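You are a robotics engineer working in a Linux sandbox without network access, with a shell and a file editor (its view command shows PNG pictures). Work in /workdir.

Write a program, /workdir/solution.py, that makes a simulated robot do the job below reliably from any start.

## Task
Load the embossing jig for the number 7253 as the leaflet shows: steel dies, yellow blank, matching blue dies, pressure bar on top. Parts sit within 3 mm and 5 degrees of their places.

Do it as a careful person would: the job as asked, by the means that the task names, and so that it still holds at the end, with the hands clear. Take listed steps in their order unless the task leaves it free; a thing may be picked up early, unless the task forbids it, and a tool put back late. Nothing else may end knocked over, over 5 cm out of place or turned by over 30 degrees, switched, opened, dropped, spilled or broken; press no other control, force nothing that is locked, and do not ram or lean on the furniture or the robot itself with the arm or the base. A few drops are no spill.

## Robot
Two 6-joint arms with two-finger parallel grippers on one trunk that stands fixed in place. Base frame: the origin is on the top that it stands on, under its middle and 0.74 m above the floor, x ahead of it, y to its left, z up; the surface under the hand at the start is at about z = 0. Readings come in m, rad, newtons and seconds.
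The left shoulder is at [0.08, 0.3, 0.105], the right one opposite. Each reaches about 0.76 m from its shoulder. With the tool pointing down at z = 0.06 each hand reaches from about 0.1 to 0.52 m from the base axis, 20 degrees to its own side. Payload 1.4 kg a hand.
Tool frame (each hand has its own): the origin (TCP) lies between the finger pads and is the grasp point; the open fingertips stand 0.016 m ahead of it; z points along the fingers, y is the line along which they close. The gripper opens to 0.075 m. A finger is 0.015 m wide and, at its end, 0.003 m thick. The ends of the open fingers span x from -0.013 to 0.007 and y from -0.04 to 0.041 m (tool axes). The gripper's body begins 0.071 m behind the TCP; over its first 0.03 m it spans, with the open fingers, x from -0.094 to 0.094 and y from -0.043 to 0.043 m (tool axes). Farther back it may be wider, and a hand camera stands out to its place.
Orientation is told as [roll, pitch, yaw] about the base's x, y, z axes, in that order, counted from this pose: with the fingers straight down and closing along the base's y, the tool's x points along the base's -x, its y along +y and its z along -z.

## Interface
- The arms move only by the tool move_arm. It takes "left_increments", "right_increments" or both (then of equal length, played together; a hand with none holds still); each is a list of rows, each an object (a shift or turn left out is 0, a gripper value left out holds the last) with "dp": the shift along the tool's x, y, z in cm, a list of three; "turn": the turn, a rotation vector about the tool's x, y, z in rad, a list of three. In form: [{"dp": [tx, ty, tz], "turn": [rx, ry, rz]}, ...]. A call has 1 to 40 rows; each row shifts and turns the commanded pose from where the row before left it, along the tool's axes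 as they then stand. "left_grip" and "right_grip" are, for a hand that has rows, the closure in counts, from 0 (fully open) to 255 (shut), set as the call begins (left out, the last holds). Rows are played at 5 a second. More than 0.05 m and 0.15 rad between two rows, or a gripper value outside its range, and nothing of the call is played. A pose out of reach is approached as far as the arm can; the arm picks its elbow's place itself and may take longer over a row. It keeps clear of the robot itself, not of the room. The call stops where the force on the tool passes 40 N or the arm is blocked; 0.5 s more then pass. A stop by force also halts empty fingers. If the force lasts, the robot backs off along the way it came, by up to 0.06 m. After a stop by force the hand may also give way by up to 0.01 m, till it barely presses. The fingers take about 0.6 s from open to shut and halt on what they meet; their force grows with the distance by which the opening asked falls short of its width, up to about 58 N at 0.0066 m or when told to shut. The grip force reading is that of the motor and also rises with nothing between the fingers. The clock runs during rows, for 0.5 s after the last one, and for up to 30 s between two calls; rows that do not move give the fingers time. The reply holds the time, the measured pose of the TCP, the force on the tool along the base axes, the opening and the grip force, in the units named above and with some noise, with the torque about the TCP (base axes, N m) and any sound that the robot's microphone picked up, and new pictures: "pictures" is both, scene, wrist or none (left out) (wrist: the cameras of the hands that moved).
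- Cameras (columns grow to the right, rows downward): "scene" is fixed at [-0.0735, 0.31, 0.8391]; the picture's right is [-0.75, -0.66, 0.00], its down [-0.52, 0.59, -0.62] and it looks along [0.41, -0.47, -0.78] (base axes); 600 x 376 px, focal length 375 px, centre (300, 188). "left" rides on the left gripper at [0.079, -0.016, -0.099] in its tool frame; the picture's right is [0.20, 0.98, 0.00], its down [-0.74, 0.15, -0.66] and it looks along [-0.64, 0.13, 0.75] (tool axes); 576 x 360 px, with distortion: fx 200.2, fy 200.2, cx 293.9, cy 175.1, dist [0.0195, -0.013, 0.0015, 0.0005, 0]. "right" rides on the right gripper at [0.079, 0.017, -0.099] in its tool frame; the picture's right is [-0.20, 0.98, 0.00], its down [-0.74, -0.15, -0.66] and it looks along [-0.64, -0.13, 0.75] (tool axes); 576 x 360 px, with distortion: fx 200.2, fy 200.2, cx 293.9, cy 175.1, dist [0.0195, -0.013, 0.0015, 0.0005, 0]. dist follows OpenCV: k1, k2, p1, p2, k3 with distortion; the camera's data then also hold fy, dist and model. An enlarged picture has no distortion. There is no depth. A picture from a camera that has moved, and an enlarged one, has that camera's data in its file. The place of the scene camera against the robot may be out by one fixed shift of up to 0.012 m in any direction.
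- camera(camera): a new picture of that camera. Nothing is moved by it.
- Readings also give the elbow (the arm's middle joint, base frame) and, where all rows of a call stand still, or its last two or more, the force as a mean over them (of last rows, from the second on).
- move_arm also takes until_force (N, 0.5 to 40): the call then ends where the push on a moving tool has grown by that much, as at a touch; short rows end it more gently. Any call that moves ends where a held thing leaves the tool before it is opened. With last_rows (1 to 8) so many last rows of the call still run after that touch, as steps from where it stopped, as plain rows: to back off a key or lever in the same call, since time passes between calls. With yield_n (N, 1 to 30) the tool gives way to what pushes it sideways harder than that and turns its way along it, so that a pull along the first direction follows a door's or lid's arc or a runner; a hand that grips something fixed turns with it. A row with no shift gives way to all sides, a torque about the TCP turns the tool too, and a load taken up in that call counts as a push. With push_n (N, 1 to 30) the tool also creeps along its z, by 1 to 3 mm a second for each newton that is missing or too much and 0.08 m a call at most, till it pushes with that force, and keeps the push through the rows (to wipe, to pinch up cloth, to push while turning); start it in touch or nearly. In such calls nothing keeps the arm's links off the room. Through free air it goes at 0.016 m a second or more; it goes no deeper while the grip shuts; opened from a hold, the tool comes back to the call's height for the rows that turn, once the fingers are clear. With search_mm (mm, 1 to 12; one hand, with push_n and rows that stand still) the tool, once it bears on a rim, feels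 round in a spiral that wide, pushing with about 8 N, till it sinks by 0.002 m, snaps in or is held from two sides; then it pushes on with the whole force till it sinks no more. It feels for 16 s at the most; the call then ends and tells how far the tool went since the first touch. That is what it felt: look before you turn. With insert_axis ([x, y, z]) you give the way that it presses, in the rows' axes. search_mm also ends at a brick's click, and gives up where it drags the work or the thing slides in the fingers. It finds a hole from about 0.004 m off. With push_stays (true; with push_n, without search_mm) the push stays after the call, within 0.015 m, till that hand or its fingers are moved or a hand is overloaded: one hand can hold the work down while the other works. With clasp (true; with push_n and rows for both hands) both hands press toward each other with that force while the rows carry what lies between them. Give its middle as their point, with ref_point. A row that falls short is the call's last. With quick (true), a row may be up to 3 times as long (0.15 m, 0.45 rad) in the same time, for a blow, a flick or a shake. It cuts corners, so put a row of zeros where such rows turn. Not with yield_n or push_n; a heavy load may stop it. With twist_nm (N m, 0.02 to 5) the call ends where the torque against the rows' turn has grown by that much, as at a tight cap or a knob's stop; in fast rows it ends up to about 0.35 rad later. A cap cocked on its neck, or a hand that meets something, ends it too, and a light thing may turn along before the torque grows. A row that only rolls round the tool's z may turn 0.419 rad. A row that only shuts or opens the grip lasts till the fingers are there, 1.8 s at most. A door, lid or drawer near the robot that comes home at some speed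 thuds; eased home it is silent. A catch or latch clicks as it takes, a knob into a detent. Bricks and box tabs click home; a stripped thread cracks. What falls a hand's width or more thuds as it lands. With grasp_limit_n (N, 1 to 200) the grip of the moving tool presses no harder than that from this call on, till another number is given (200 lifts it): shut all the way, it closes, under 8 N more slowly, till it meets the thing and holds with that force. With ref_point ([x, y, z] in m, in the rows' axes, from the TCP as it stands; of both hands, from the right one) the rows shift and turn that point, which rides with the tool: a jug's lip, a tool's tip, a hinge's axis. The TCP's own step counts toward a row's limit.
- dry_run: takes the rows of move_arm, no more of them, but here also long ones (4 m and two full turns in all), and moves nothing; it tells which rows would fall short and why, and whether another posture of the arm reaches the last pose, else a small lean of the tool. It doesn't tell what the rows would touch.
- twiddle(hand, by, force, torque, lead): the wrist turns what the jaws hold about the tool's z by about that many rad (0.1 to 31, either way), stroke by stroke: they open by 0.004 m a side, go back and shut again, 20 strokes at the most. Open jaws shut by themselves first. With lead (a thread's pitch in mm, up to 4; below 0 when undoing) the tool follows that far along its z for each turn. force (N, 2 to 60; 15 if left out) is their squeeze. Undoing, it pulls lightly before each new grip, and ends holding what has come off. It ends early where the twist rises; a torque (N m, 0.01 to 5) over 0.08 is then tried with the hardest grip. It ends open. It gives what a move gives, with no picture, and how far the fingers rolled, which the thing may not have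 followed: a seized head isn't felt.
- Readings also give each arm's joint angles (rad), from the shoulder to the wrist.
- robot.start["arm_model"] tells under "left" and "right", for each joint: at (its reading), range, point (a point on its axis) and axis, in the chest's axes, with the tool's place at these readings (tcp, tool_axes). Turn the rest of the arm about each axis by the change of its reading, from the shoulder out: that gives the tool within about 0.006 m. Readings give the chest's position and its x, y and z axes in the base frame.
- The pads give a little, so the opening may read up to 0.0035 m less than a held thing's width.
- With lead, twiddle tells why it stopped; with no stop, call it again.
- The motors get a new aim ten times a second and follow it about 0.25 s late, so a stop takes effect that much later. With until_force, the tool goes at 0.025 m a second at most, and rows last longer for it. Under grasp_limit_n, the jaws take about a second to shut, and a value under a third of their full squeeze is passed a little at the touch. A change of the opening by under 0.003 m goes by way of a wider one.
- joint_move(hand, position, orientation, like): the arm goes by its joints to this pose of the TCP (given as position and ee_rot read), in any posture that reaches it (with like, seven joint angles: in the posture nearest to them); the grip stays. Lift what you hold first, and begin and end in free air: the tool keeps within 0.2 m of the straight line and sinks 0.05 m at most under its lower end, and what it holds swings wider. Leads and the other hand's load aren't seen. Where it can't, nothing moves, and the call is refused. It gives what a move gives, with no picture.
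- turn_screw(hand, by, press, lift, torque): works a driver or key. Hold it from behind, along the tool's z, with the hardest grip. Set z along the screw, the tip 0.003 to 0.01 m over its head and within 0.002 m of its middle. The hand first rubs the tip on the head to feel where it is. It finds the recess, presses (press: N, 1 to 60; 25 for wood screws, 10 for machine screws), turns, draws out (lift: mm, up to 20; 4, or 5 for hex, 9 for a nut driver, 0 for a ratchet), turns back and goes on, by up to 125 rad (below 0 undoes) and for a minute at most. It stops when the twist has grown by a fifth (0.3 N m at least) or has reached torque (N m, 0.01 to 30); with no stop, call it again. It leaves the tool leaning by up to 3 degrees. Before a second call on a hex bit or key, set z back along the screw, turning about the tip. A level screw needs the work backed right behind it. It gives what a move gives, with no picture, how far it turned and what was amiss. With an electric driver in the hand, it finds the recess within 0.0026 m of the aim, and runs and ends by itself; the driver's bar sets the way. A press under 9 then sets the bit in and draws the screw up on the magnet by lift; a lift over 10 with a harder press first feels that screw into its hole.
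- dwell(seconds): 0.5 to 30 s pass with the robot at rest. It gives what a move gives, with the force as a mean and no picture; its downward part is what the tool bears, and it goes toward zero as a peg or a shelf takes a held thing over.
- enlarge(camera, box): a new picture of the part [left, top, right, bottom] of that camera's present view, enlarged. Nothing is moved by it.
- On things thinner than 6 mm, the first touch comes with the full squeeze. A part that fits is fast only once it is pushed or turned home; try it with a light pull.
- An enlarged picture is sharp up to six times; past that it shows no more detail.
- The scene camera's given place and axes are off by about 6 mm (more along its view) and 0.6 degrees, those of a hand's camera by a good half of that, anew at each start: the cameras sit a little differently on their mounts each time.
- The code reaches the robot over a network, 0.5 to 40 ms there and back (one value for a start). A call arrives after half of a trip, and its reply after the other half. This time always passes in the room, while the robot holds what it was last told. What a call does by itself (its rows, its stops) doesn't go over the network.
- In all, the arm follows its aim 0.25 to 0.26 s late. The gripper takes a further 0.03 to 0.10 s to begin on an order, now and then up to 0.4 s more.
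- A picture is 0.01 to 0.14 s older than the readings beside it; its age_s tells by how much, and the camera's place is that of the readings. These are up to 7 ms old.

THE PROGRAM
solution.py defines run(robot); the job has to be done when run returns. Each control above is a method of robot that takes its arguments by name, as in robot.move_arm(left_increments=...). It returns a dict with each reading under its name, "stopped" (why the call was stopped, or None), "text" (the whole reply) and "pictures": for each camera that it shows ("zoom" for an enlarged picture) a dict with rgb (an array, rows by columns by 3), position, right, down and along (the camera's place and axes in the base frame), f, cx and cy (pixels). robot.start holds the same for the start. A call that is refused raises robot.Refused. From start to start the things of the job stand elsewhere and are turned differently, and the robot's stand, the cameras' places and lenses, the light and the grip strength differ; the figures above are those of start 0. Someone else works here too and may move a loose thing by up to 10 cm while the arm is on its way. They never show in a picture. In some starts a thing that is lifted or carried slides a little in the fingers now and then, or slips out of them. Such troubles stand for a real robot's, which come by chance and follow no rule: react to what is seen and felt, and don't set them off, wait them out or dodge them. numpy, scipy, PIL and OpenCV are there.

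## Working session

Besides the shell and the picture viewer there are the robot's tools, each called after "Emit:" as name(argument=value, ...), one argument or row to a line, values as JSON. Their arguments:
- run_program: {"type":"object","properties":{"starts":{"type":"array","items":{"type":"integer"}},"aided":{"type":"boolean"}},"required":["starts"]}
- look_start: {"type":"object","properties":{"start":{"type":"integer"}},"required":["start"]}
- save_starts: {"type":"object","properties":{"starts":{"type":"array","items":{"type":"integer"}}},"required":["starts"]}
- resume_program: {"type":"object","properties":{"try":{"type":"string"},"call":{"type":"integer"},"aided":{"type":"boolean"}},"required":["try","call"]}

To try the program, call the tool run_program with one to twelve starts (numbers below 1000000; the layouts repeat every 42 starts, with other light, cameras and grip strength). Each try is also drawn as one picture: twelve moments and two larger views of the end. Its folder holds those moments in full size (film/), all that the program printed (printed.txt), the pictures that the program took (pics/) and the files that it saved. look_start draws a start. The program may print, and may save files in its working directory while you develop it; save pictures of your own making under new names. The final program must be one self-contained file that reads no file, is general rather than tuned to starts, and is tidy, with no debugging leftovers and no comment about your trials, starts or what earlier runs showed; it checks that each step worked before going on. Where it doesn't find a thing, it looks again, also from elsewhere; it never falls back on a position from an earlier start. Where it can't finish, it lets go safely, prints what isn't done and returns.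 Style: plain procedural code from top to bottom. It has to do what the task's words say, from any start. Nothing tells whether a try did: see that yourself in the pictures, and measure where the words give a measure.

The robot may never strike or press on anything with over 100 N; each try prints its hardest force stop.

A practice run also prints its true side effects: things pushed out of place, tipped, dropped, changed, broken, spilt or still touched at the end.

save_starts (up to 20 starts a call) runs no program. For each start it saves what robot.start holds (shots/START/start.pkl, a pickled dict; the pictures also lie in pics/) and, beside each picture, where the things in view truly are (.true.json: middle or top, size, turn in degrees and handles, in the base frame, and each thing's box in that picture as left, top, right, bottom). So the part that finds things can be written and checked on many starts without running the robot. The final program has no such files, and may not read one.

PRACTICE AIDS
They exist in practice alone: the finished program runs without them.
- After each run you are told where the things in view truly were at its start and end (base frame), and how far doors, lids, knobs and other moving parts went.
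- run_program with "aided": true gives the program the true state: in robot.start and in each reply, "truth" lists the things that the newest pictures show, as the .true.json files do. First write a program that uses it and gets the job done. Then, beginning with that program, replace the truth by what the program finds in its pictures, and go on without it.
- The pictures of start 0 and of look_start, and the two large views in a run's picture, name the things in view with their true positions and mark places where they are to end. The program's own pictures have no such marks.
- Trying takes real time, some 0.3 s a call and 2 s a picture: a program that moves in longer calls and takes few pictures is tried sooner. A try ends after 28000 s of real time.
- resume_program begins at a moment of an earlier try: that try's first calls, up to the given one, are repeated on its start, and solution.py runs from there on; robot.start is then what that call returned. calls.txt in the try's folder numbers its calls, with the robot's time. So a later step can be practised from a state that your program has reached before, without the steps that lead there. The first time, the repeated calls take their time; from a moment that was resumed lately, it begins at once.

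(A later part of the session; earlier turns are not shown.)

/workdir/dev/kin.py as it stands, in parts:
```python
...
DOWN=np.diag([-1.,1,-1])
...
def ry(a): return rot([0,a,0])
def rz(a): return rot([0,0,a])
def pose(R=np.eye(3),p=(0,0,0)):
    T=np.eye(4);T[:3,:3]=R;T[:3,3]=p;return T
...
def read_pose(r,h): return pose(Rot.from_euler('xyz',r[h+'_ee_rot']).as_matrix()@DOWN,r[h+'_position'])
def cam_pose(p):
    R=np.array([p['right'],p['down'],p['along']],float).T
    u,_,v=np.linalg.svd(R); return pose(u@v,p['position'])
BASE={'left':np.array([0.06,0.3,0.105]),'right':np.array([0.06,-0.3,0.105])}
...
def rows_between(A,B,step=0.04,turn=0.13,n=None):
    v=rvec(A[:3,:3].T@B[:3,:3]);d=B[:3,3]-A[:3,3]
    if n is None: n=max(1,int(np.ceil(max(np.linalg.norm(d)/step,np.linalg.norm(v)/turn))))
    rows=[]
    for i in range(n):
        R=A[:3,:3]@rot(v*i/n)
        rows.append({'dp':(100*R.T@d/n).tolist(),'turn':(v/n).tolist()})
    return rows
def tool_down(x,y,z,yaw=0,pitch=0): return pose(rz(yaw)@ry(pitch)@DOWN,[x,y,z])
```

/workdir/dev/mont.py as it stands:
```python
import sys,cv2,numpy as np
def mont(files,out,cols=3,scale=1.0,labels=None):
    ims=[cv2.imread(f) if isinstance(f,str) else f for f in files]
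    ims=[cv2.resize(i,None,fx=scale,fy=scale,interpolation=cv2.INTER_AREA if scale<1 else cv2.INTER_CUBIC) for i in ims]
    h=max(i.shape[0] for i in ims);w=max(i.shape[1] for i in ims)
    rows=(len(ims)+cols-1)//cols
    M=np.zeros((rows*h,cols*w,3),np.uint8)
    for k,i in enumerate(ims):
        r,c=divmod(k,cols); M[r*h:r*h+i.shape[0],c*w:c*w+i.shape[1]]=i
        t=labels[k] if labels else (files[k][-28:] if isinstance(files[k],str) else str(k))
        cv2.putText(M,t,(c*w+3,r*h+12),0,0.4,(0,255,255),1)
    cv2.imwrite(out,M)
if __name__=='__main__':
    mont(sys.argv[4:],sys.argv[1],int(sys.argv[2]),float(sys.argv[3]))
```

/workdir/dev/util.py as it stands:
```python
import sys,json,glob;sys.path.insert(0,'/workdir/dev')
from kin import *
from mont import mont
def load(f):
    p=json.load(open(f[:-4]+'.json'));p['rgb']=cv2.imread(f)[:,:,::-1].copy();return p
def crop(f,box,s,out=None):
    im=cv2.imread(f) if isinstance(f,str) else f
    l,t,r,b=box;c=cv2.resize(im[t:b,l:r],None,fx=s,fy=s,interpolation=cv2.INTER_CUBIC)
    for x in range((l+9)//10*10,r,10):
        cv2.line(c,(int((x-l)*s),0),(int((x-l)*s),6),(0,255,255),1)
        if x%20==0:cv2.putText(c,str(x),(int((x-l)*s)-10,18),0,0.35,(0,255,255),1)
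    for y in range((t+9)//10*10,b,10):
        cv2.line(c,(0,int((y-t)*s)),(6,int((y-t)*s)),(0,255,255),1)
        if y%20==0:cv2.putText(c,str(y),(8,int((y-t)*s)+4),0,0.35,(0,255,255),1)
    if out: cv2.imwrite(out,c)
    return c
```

Emit:
run_program(
  starts=[14,5,25],
  aided=true,
)

```text
start 14: the program ran to its end; ended at 166 s after 150 calls; force stops 0; side effects: none; picture: runs/007_start14/film.png
truly, at the start (base frame, m): embossing jig middle [0.345, -0.03, 0.036], turned -90.0 degrees; plate blank middle [0.443, 0.146, 0.019], turned -86.0 degrees; pressure bar middle [0.499, -0.139, 0.007], turned -76.0 degrees; steel die middle [0.394, 0.319, 0.008], turned 121.0 degrees; steel die middle [0.185, 0.385, 0.008], turned -151.0 degrees; steel die middle [0.273, 0.195, 0.008], turned -166.0 degrees; steel die middle [0.215, 0.015, 0.008], turned 124.0 degrees; nylon die middle [0.465, -0.323, 0.007], turned -67.0 degrees; nylon die middle [0.327, -0.259, 0.007], turned -118.0 degrees; nylon die middle [0.272, -0.446, 0.007], turned 178.0 degrees; nylon die middle [0.155, -0.063, 0.007], turned -73.0 degrees; reflective tape roll middle [0.61, 0.43, 0.013], turned -180.0 degrees; reflective tape roll middle [0.62, -0.46, 0.013], turned 180.0 degrees; reflective tape roll middle [0.71, 0.38, 0.013], turned 180.0 degrees; reflective tape roll middle [0.62, 0.55, 0.013], turned -180.0 degrees; reflective tape roll middle [0.72, -0.41, 0.013], turned 180.0 degrees
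truly, at the end (base frame, m): embossing jig middle [0.345, -0.03, 0.036], turned -90.0 degrees; plate blank middle [0.443, 0.146, 0.019], turned -86.0 degrees; pressure bar middle [0.499, -0.139, 0.007], turned -76.0 degrees; steel die middle [0.394, 0.319, 0.008], turned 121.0 degrees; steel die middle [0.185, 0.385, 0.008], turned -151.0 degrees; steel die middle [0.273, 0.195, 0.008], turned -166.0 degrees; steel die middle [0.215, 0.015, 0.008], turned 124.0 degrees; nylon die middle [0.465, -0.323, 0.007], turned -67.0 degrees; nylon die middle [0.327, -0.259, 0.007], turned -118.0 degrees; nylon die middle [0.272, -0.446, 0.007], turned 178.0 degrees; nylon die middle [0.155, -0.063, 0.007], turned -73.0 degrees; reflective tape roll middle [0.61, 0.43, 0.013], turned -180.0 degrees; reflective tape roll middle [0.62, -0.46, 0.013], turned 180.0 degrees; reflective tape roll middle [0.71, 0.38, 0.013], turned 180.0 degrees; reflective tape roll middle [0.62, 0.55, 0.013], turned -180.0 degrees; reflective tape roll middle [0.74, -0.305, 0.013], turned 180.0 degrees

start 5: the program ran to its end; ended at 161 s after 145 calls; force stops 0; side effects: none; picture: runs/007_start5/film.png
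truly, at the start (base frame, m): embossing jig middle [0.345, -0.03, 0.036], turned -90.0 degrees; plate blank middle [0.475, 0.113, 0.019], turned -69.0 degrees; pressure bar middle [0.497, -0.144, 0.007], turned -113.0 degrees; steel die middle [0.437, 0.304, 0.008], turned -175.0 degrees; steel die middle [0.34, 0.182, 0.008], turned 144.0 degrees; steel die middle [0.233, 0.022, 0.008], turned 77.0 degrees; steel die middle [0.233, 0.326, 0.008], turned 17.0 degrees; nylon die middle [0.229, -0.054, 0.007], turned -77.0 degrees; nylon die middle [0.4, -0.382, 0.007], turned -38.0 degrees; nylon die middle [0.299, -0.418, 0.007], turned -81.0 degrees; nylon die middle [0.25, -0.158, 0.007], turned 4.0 degrees; wooden batten middle [0.475, 0.113, 0.009], turned -69.0 degrees; reflective tape roll middle [0.61, 0.43, 0.013], turned -180.0 degrees; reflective tape roll middle [0.62, -0.46, 0.013], turned 180.0 degrees; reflective tape roll middle [0.71, 0.38, 0.013], turned 180.0 degrees; reflective tape roll middle [0.62, 0.55, 0.013], turned -180.0 degrees
truly, at the end (base frame, m): embossing jig middle [0.345, -0.03, 0.036], turned -90.0 degrees; plate blank middle [0.475, 0.113, 0.019], turned -69.0 degrees; pressure bar middle [0.497, -0.144, 0.007], turned -113.0 degrees; steel die middle [0.384, 0.344, 0.008], turned -170.0 degrees; steel die middle [0.34, 0.182, 0.008], turned 144.0 degrees; steel die middle [0.233, 0.022, 0.008], turned 77.0 degrees; steel die middle [0.233, 0.326, 0.008], turned 17.0 degrees; nylon die middle [0.229, -0.054, 0.007], turned -77.0 degrees; nylon die middle [0.4, -0.382, 0.007], turned -38.0 degrees; nylon die middle [0.299, -0.418, 0.007], turned -81.0 degrees; nylon die middle [0.25, -0.158, 0.007], turned 4.0 degrees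; wooden batten middle [0.475, 0.113, 0.009], turned -69.0 degrees; reflective tape roll middle [0.61, 0.43, 0.013], turned -180.0 degrees; reflective tape roll middle [0.62, -0.46, 0.013], turned 180.0 degrees; reflective tape roll middle [0.71, 0.38, 0.013], turned 180.0 degrees; reflective tape roll middle [0.62, 0.55, 0.013], turned -180.0 degrees

start 25: the program ran to its end; ended at 145 s after 131 calls; force stops 0; side effects: none; picture: runs/007_start25/film.png
truly, at the start (base frame, m): embossing jig middle [0.345, -0.03, 0.036], turned -90.0 degrees; plate blank middle [0.517, 0.068, 0.019], turned -87.0 degrees; pressure bar middle [0.513, -0.227, 0.007], turned -106.0 degrees; steel die middle [0.463, 0.281, 0.008], turned -106.0 degrees; steel die middle [0.436, 0.079, 0.008], turned -166.0 degrees; steel die middle [0.196, 0.286, 0.008], turned 10.0 degrees; steel die middle [0.18, 0.056, 0.008], turned 176.0 degrees; nylon die middle [0.221, -0.252, 0.007], turned 139.0 degrees; nylon die middle [0.17, -0.074, 0.007], turned -115.0 degrees; nylon die middle [0.144, -0.342, 0.007], turned 8.0 degrees; nylon die middle [0.333, -0.366, 0.007], turned 37.0 degrees; reflective tape roll middle [0.61, 0.43, 0.013], turned -180.0 degrees; wooden batten middle [0.517, 0.068, 0.009], turned -87.0 degrees; reflective tape roll middle [0.62, -0.46, 0.013], turned 180.0 degrees; reflective tape roll middle [0.71, 0.38, 0.013], turned 180.0 degrees; reflective tape roll middle [0.62, 0.55, 0.013], turned -180.0 degrees
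truly, at the end (base frame, m): embossing jig middle [0.345, -0.03, 0.036], turned -90.0 degrees; plate blank middle [0.517, 0.068, 0.019], turned -87.0 degrees; pressure bar middle [0.513, -0.227, 0.007], turned -106.0 degrees; steel die middle [0.463, 0.281, 0.008], turned -106.0 degrees; steel die middle [0.436, 0.079, 0.008], turned -166.0 degrees; steel die middle [0.196, 0.286, 0.008], turned 10.0 degrees; steel die middle [0.18, 0.056, 0.008], turned 176.0 degrees; nylon die middle [0.221, -0.252, 0.007], turned 139.0 degrees; nylon die middle [0.17, -0.074, 0.007], turned -115.0 degrees; nylon die middle [0.144, -0.342, 0.007], turned 8.0 degrees; nylon die middle [0.333, -0.366, 0.007], turned 37.0 degrees; reflective tape roll middle [0.61, 0.43, 0.013], turned -180.0 degrees; wooden batten middle [0.517, 0.068, 0.009], turned -87.0 degrees; reflective tape roll middle [0.62, -0.46, 0.013], turned 180.0 degrees; reflective tape roll middle [0.71, 0.38, 0.013], turned 180.0 degrees; reflective tape roll middle [0.62, 0.55, 0.013], turned -180.0 degrees
```

```bash
cd /workdir; python3 - <<'E'
import sys;sys.path.insert(0,'dev')
from util import *
L=pickle.load(open('runs/007_start14/log.pkl','rb'))
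print([(i,l['thing']['name'][:6]) for i,l in enumerate(L)])
mont([l['pic']['rgb'][:,:,::-1].copy() for l in L],'tmp/m.png',7,0.48,[str(i) for i in range(len(L))])
E
```

```text
[(0, 'plate '), (1, 'plate '), (2, 'plate '), (3, 'plate '), (4, 'plate '), (5, 'plate '), (6, 'steel '), (7, 'steel '), (8, 'steel '), (9, 'steel '), (10, 'steel '), (11, 'steel '), (12, 'steel '), (13, 'steel '), (14, 'steel '), (15, 'steel '), (16, 'steel '), (17, 'steel '), (18, 'emboss'), (19, 'emboss'), (20, 'emboss'), (21, 'emboss'), (22, 'emboss'), (23, 'emboss'), (24, 'emboss'), (25, 'emboss'), (26, 'emboss'), (27, 'emboss'), (28, 'pressu'), (29, 'pressu'), (30, 'pressu'), (31, 'pressu'), (32, 'nylon '), (33, 'nylon '), (34, 'nylon '), (35, 'nylon '), (36, 'nylon '), (37, 'nylon '), (38, 'nylon '), (39, 'nylon '), (40, 'nylon '), (41, 'nylon '), (42, 'nylon '), (43, 'nylon ')]
```

View /workdir/tmp/m.png

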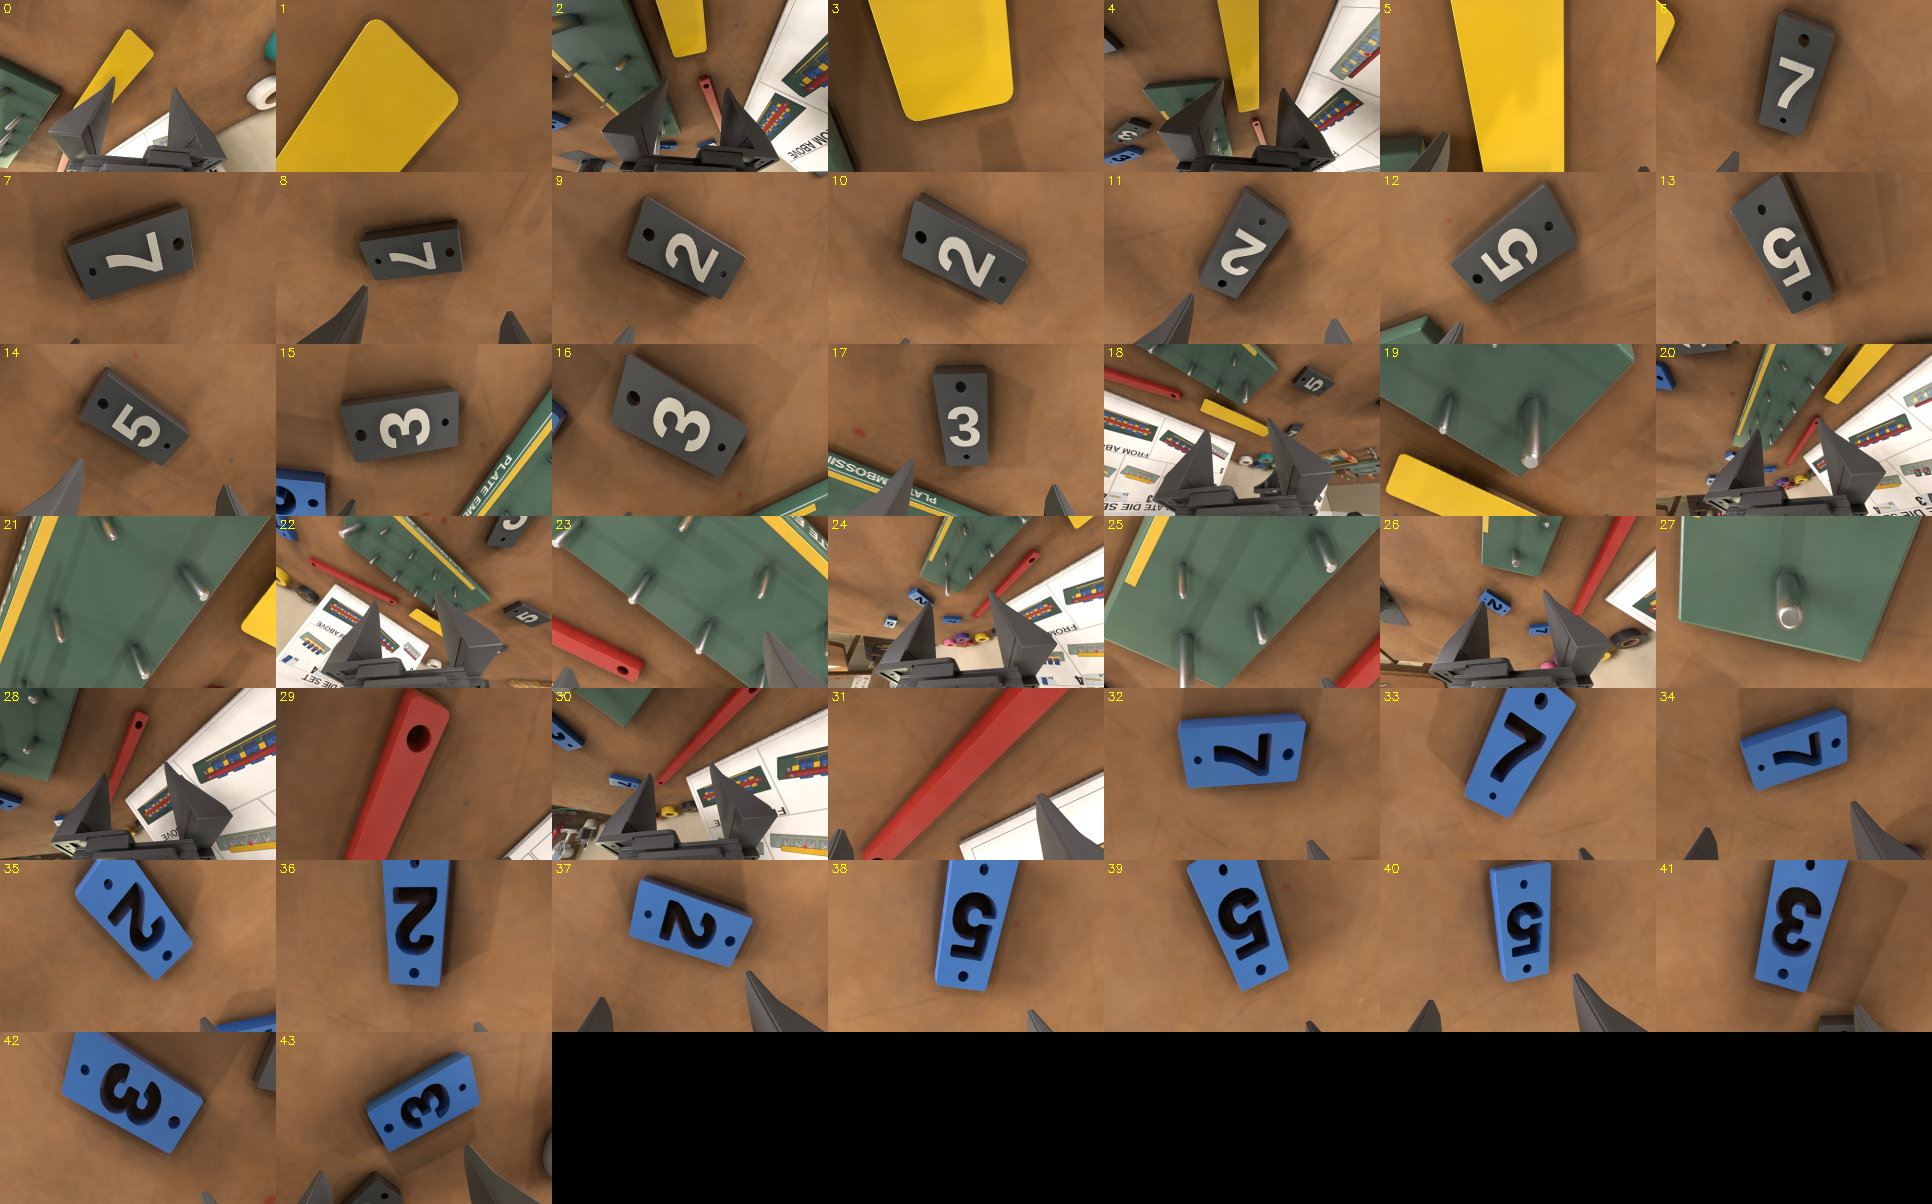

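```bash
cd /workdir; cat > dev/e4.py <<'E'
def project(p,X):
    T=cam_pose(p);c=(np.asarray(X)-T[:3,3])@T[:3,:3]
    return np.c_[p['f']*c[:,0]/c[:,2]+p['cx'],p['f']*c[:,1]/c[:,2]+p['cy']],c[:,2]
def run(robot):
    r=robot.start;C={h:read_pose(r,h) for h in BASE};log=[]
    def go(h,T,**k):
        nonlocal r
        r=robot.move_arm(**{h+'_increments':rows_between(C[h],T)+[{}]*3},**k);C[h]=T.copy()
    def shoot(c,box):
        z=robot.enlarge(camera=c,box=[int(b) for b in box])['pictures']['zoom']
        log.append(dict(c=c,r={k:v for k,v in r.items() if k not in('pictures',)},pic=z));return z
    go('left',tool_down(0.25,0.35,0.08,0.2))
    go('right',tool_down(0.25,-0.35,0.08,-0.2))
    for h in BASE:
        for g in (0,70,140,200,255,0):
            go(h,C[h],**{h+'_grip':g});print(h,g,r[h+'_gripper_width'],r[h+'_grip_force'])
            shoot(h,[0,0,576,360]);shoot(h,[150,110,450,300])
    go('right',tool_down(0.15,-0.5,0.1,-1.2))
    for yaw,pitch in ((-2.2,0),(-1.3,0),(-0.6,0),(0.3,0),(1.0,0),(-0.6,-0.7)):
        go('left',tool_down(0.36,0.08,0.11,yaw,pitch))
        u=project(robot.start['pictures']['scene'],[C['left'][:3,3]-C['left'][:3,2]*0.08])[0][0]
        shoot('scene',[max(0,u[0]-90),max(0,u[1]-70),min(600,u[0]+90),min(376,u[1]+70)])
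    # the left hand as the right camera sees it
    go('left',tool_down(0.33,0.05,0.1,-0.6))
    for yaw in (-2.3,-1.57,-0.8,0,0.9):
        go('left',tool_down(0.33,0.05,0.1,yaw))
        if yaw==-2.3: go('right',tool_down(0.25,-0.3,0.1,0));go('right',pose(rz(1.4)@ry(-0.5)@DOWN,[0.3,-0.17,0.1]))
        shoot('right',[120,60,460,290])
    pickle.dump(log,open('log.pkl','wb'))
E
cat dev/kin.py dev/e4.py > solution.py
python3 - <<'E'
import sys;sys.path.insert(0,'dev')
from util import *
def proj(p,X):
    T=cam_pose(p);c=(np.asarray(X)-T[:3,3])@T[:3,:3]
    return np.c_[p['f']*c[:,0]/c[:,2]+p['cx'],p['f']*c[:,1]/c[:,2]+p['cy']]
for s in range(0,32):
    d=pickle.load(open(f'shots/{s}/start.pkl','rb'));o=''
    for c in ('scene','left','right'):
        im=d['pictures'][c]['rgb'].astype(float)+4
        u=np.log(im[...,0]/im[...,1]);v=np.log(im[...,2]/im[...,1])
        m=(u>0.12)&(u<0.75)&(v<-0.1)&(v>-0.8)&(im[...,1]>40)
        w=(im.min(2)>150)&(abs(u)<0.2)&(abs(v)<0.25)
        o+=' | %.2f %.2f g%3d %2d%% w %.2f %.2f'%(np.median(u[m]),np.median(v[m]),np.median(im[...,1][m]),100*m.mean(),np.median(u[w]) if w.any() else 9,np.median(v[w]) if w.any() else 9)
    print(s,o)
E
```

```text
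0  | 0.32 -0.36 g114 41% w 0.03 -0.02 | 0.35 -0.39 g 97 58% w 0.06 -0.05 | 0.32 -0.37 g113 59% w 0.04 -0.03
1  | 0.32 -0.31 g106 44% w 0.04 0.00 | 0.31 -0.31 g130 56% w 0.00 0.00 | 0.33 -0.34 g 88 52% w 0.05 -0.01
2  | 0.34 -0.38 g118 78% w 0.15 -0.10 | 0.39 -0.41 g104 63% w 0.06 -0.07 | 0.33 -0.38 g108 55% w 0.00 -0.04
3  | 0.26 -0.30 g 83 35% w -0.02 0.00 | 0.30 -0.33 g 76 49% w -0.00 0.03 | 0.32 -0.32 g 71 42% w 0.01 0.03
4  | 0.28 -0.38 g128 35% w 0.00 -0.04 | 0.31 -0.37 g132 57% w 0.00 -0.05 | 0.32 -0.38 g142 65% w 0.02 -0.05
5  | 0.37 -0.47 g 94 63% w 0.05 -0.12 | 0.35 -0.43 g 94 56% w 0.04 -0.10 | 0.34 -0.45 g104 55% w 0.00 -0.09
6  | 0.34 -0.31 g108 46% w 0.06 -0.06 | 0.35 -0.34 g 75 54% w 0.05 0.00 | 0.29 -0.30 g 73 46% w -0.01 0.04
7  | 0.32 -0.31 g 78 40% w 0.03 0.01 | 0.34 -0.32 g 68 53% w 0.04 0.01 | 0.31 -0.32 g 93 48% w 0.02 0.00
8  | 0.34 -0.37 g110 50% w 0.04 -0.03 | 0.36 -0.38 g103 54% w 0.01 -0.03 | 0.32 -0.38 g 84 41% w 0.02 -0.03
9  | 0.34 -0.34 g 97 54% w 0.03 -0.01 | 0.32 -0.37 g 70 51% w 0.01 -0.01 | 0.36 -0.40 g 82 55% w 0.03 -0.04
10  | 0.38 -0.43 g 95 60% w 0.05 -0.08 | 0.37 -0.46 g107 57% w 0.09 -0.16 | 0.36 -0.42 g106 60% w 0.05 -0.11
11  | 0.29 -0.35 g104 43% w 0.00 -0.02 | 0.33 -0.39 g140 54% w 0.02 -0.08 | 0.33 -0.36 g107 53% w 0.04 -0.03
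12  | 0.33 -0.42 g 91 54% w 0.05 -0.10 | 0.35 -0.43 g 82 56% w 0.03 -0.07 | 0.34 -0.41 g 73 46% w 0.03 -0.04
13  | 0.31 -0.37 g 98 35% w 0.03 -0.05 | 0.32 -0.36 g 87 53% w 0.02 -0.02 | 0.30 -0.36 g101 48% w 0.00 0.00
14  | 0.33 -0.39 g 92 45% w 0.04 -0.08 | 0.34 -0.41 g 76 52% w 0.05 -0.05 | 0.34 -0.39 g 85 51% w 0.05 -0.05
15  | 0.29 -0.31 g 89 31% w 0.01 -0.04 | 0.32 -0.35 g 83 52% w 0.02 -0.01 | 0.31 -0.32 g 88 41% w 0.01 0.01
16  | 0.33 -0.43 g118 36% w -0.01 -0.02 | 0.35 -0.42 g 90 51% w 0.09 -0.14 | 0.36 -0.46 g135 61% w 0.10 -0.15
17  | 0.30 -0.31 g 91 41% w 0.01 -0.00 | 0.34 -0.34 g 83 52% w 0.06 -0.05 | 0.35 -0.34 g 90 49% w 0.05 -0.03
18  | 0.36 -0.41 g 85 46% w 0.04 -0.03 | 0.34 -0.43 g 84 52% w 0.01 -0.05 | 0.34 -0.43 g 87 51% w 0.00 -0.03
19  | 0.28 -0.33 g 89 33% w -0.01 0.01 | 0.33 -0.39 g 81 53% w 0.03 -0.04 | 0.26 -0.34 g 91 50% w -0.03 0.00
20  | 0.34 -0.41 g106 40% w 0.01 -0.07 | 0.36 -0.43 g129 58% w 0.00 -0.03 | 0.32 -0.38 g 80 45% w -0.01 -0.03
21  | 0.33 -0.37 g101 43% w 0.03 -0.03 | 0.33 -0.38 g129 54% w 0.03 -0.07 | 0.32 -0.35 g102 47% w 0.02 -0.01
22  | 0.34 -0.37 g115 60% w 0.08 -0.05 | 0.36 -0.39 g114 61% w 0.02 -0.04 | 0.37 -0.39 g 77 56% w 0.07 -0.04
23  | 0.32 -0.36 g112 37% w 0.02 -0.01 | 0.32 -0.37 g115 58% w 0.01 -0.03 | 0.32 -0.37 g105 55% w 0.03 -0.04
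24  | 0.31 -0.39 g126 52% w 0.03 -0.06 | 0.37 -0.41 g100 58% w 0.05 -0.06 | 0.30 -0.38 g111 54% w 0.01 -0.05
25  | 0.27 -0.37 g 64 31% w -0.01 -0.04 | 0.33 -0.40 g 72 51% w 0.03 -0.05 | 0.29 -0.39 g 72 46% w 0.00 -0.03
26  | 0.23 -0.36 g 86 60% w 0.08 -0.08 | 0.34 -0.39 g 81 49% w 0.03 -0.07 | 0.39 -0.40 g104 65% w 0.08 -0.08
27  | 0.29 -0.33 g116 33% w 0.02 -0.00 | 0.27 -0.30 g122 48% w 0.02 -0.01 | 0.31 -0.35 g109 41% w 0.04 -0.01
28  | 0.38 -0.38 g100 61% w 0.16 -0.08 | 0.32 -0.34 g 97 55% w 0.00 0.00 | 0.43 -0.41 g 84 61% w 0.09 -0.06
29  | 0.23 -0.41 g 82 57% w 0.06 -0.11 | 0.31 -0.43 g 95 54% w 0.00 -0.05 | 0.31 -0.45 g 90 52% w 0.01 -0.09
30  | 0.35 -0.41 g102 47% w 0.03 -0.05 | 0.39 -0.43 g102 60% w 0.03 -0.06 | 0.34 -0.41 g 90 52% w 0.03 -0.04
31  | 0.32 -0.35 g 90 58% w 0.03 -0.05 | 0.29 -0.36 g 88 50% w -0.01 -0.04 | 0.35 -0.38 g 81 54% w 0.05 -0.05
```

Emit:
run_program(
  starts=[24],
)

```text
start 24: the program ran to its end; ended at 67 s after 64 calls; force stops 0; side effects: none; picture: runs/008_start24/film.png
truly, at the start (base frame, m): embossing jig middle [0.345, -0.03, 0.036], turned -90.0 degrees; plate blank middle [0.466, 0.06, 0.019], turned -96.0 degrees; pressure bar middle [0.378, -0.413, 0.007], turned -65.0 degrees; steel die middle [0.23, 0.1, 0.008], turned 10.0 degrees; steel die middle [0.353, 0.185, 0.008], turned 177.0 degrees; steel die middle [0.291, 0.31, 0.008], turned 18.0 degrees; steel die middle [0.112, 0.087, 0.008], turned 175.0 degrees; nylon die middle [0.224, -0.227, 0.007], turned 77.0 degrees; nylon die middle [0.461, -0.163, 0.007], turned 129.0 degrees; nylon die middle [0.193, -0.067, 0.007], turned 6.0 degrees; nylon die middle [0.225, -0.39, 0.007], turned 140.0 degrees; wooden batten middle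 [0.466, 0.06, 0.009], turned -96.0 degrees; reflective tape roll middle [0.61, 0.43, 0.013], turned -180.0 degrees; reflective tape roll middle [0.62, -0.46, 0.013], turned 180.0 degrees; reflective tape roll middle [0.71, 0.38, 0.013], turned 180.0 degrees; reflective tape roll middle [0.62, 0.55, 0.013], turned -180.0 degrees
truly, at the end (base frame, m): embossing jig middle [0.345, -0.03, 0.036], turned -90.0 degrees; plate blank middle [0.466, 0.06, 0.019], turned -96.0 degrees; pressure bar middle [0.378, -0.413, 0.007], turned -65.0 degrees; steel die middle [0.23, 0.1, 0.008], turned 10.0 degrees; steel die middle [0.353, 0.185, 0.008], turned 177.0 degrees; steel die middle [0.291, 0.31, 0.008], turned 18.0 degrees; steel die middle [0.112, 0.087, 0.008], turned 175.0 degrees; nylon die middle [0.224, -0.227, 0.007], turned 77.0 degrees; nylon die middle [0.461, -0.163, 0.007], turned 129.0 degrees; nylon die middle [0.193, -0.067, 0.007], turned 6.0 degrees; nylon die middle [0.225, -0.39, 0.007], turned 140.0 degrees; wooden batten middle [0.466, 0.06, 0.009], turned -96.0 degrees; embossing leaflet middle [0.648, 0.016, 0.133], turned -84.0 degrees; reflective tape roll middle [0.62, -0.46, 0.013], turned 180.0 degrees
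left 0 0.0752 0.1
left 70 0.0538 0.1
left 140 0.0339 0.1
left 200 0.016 0.1
left 255 0.0 45.4
left 0 0.0749 0.2
right 0 0.0751 0.1
right 70 0.0542 0.0
right 140 0.0342 0.1
right 200 0.016 0.1
right 255 0.0003 45.4
right 0 0.0749 0.1
```

```bash
cd /workdir; python3 - <<'E'
import sys;sys.path.insert(0,'dev')
from util import *
L=pickle.load(open('runs/008_start24/log.pkl','rb'))
I=[0,4,5,8,9,12,16,17]
mont([L[i]['pic']['rgb'][:,:,::-1].copy() for i in I],'tmp/m.png',3,1,[str(i) for i in I])
I=range(24,len(L))
mont([L[i]['pic']['rgb'][:,:,::-1].copy() for i in I],'tmp/m2.png',3,1,[str(i) for i in I])
E
```

```text
(no output)
```

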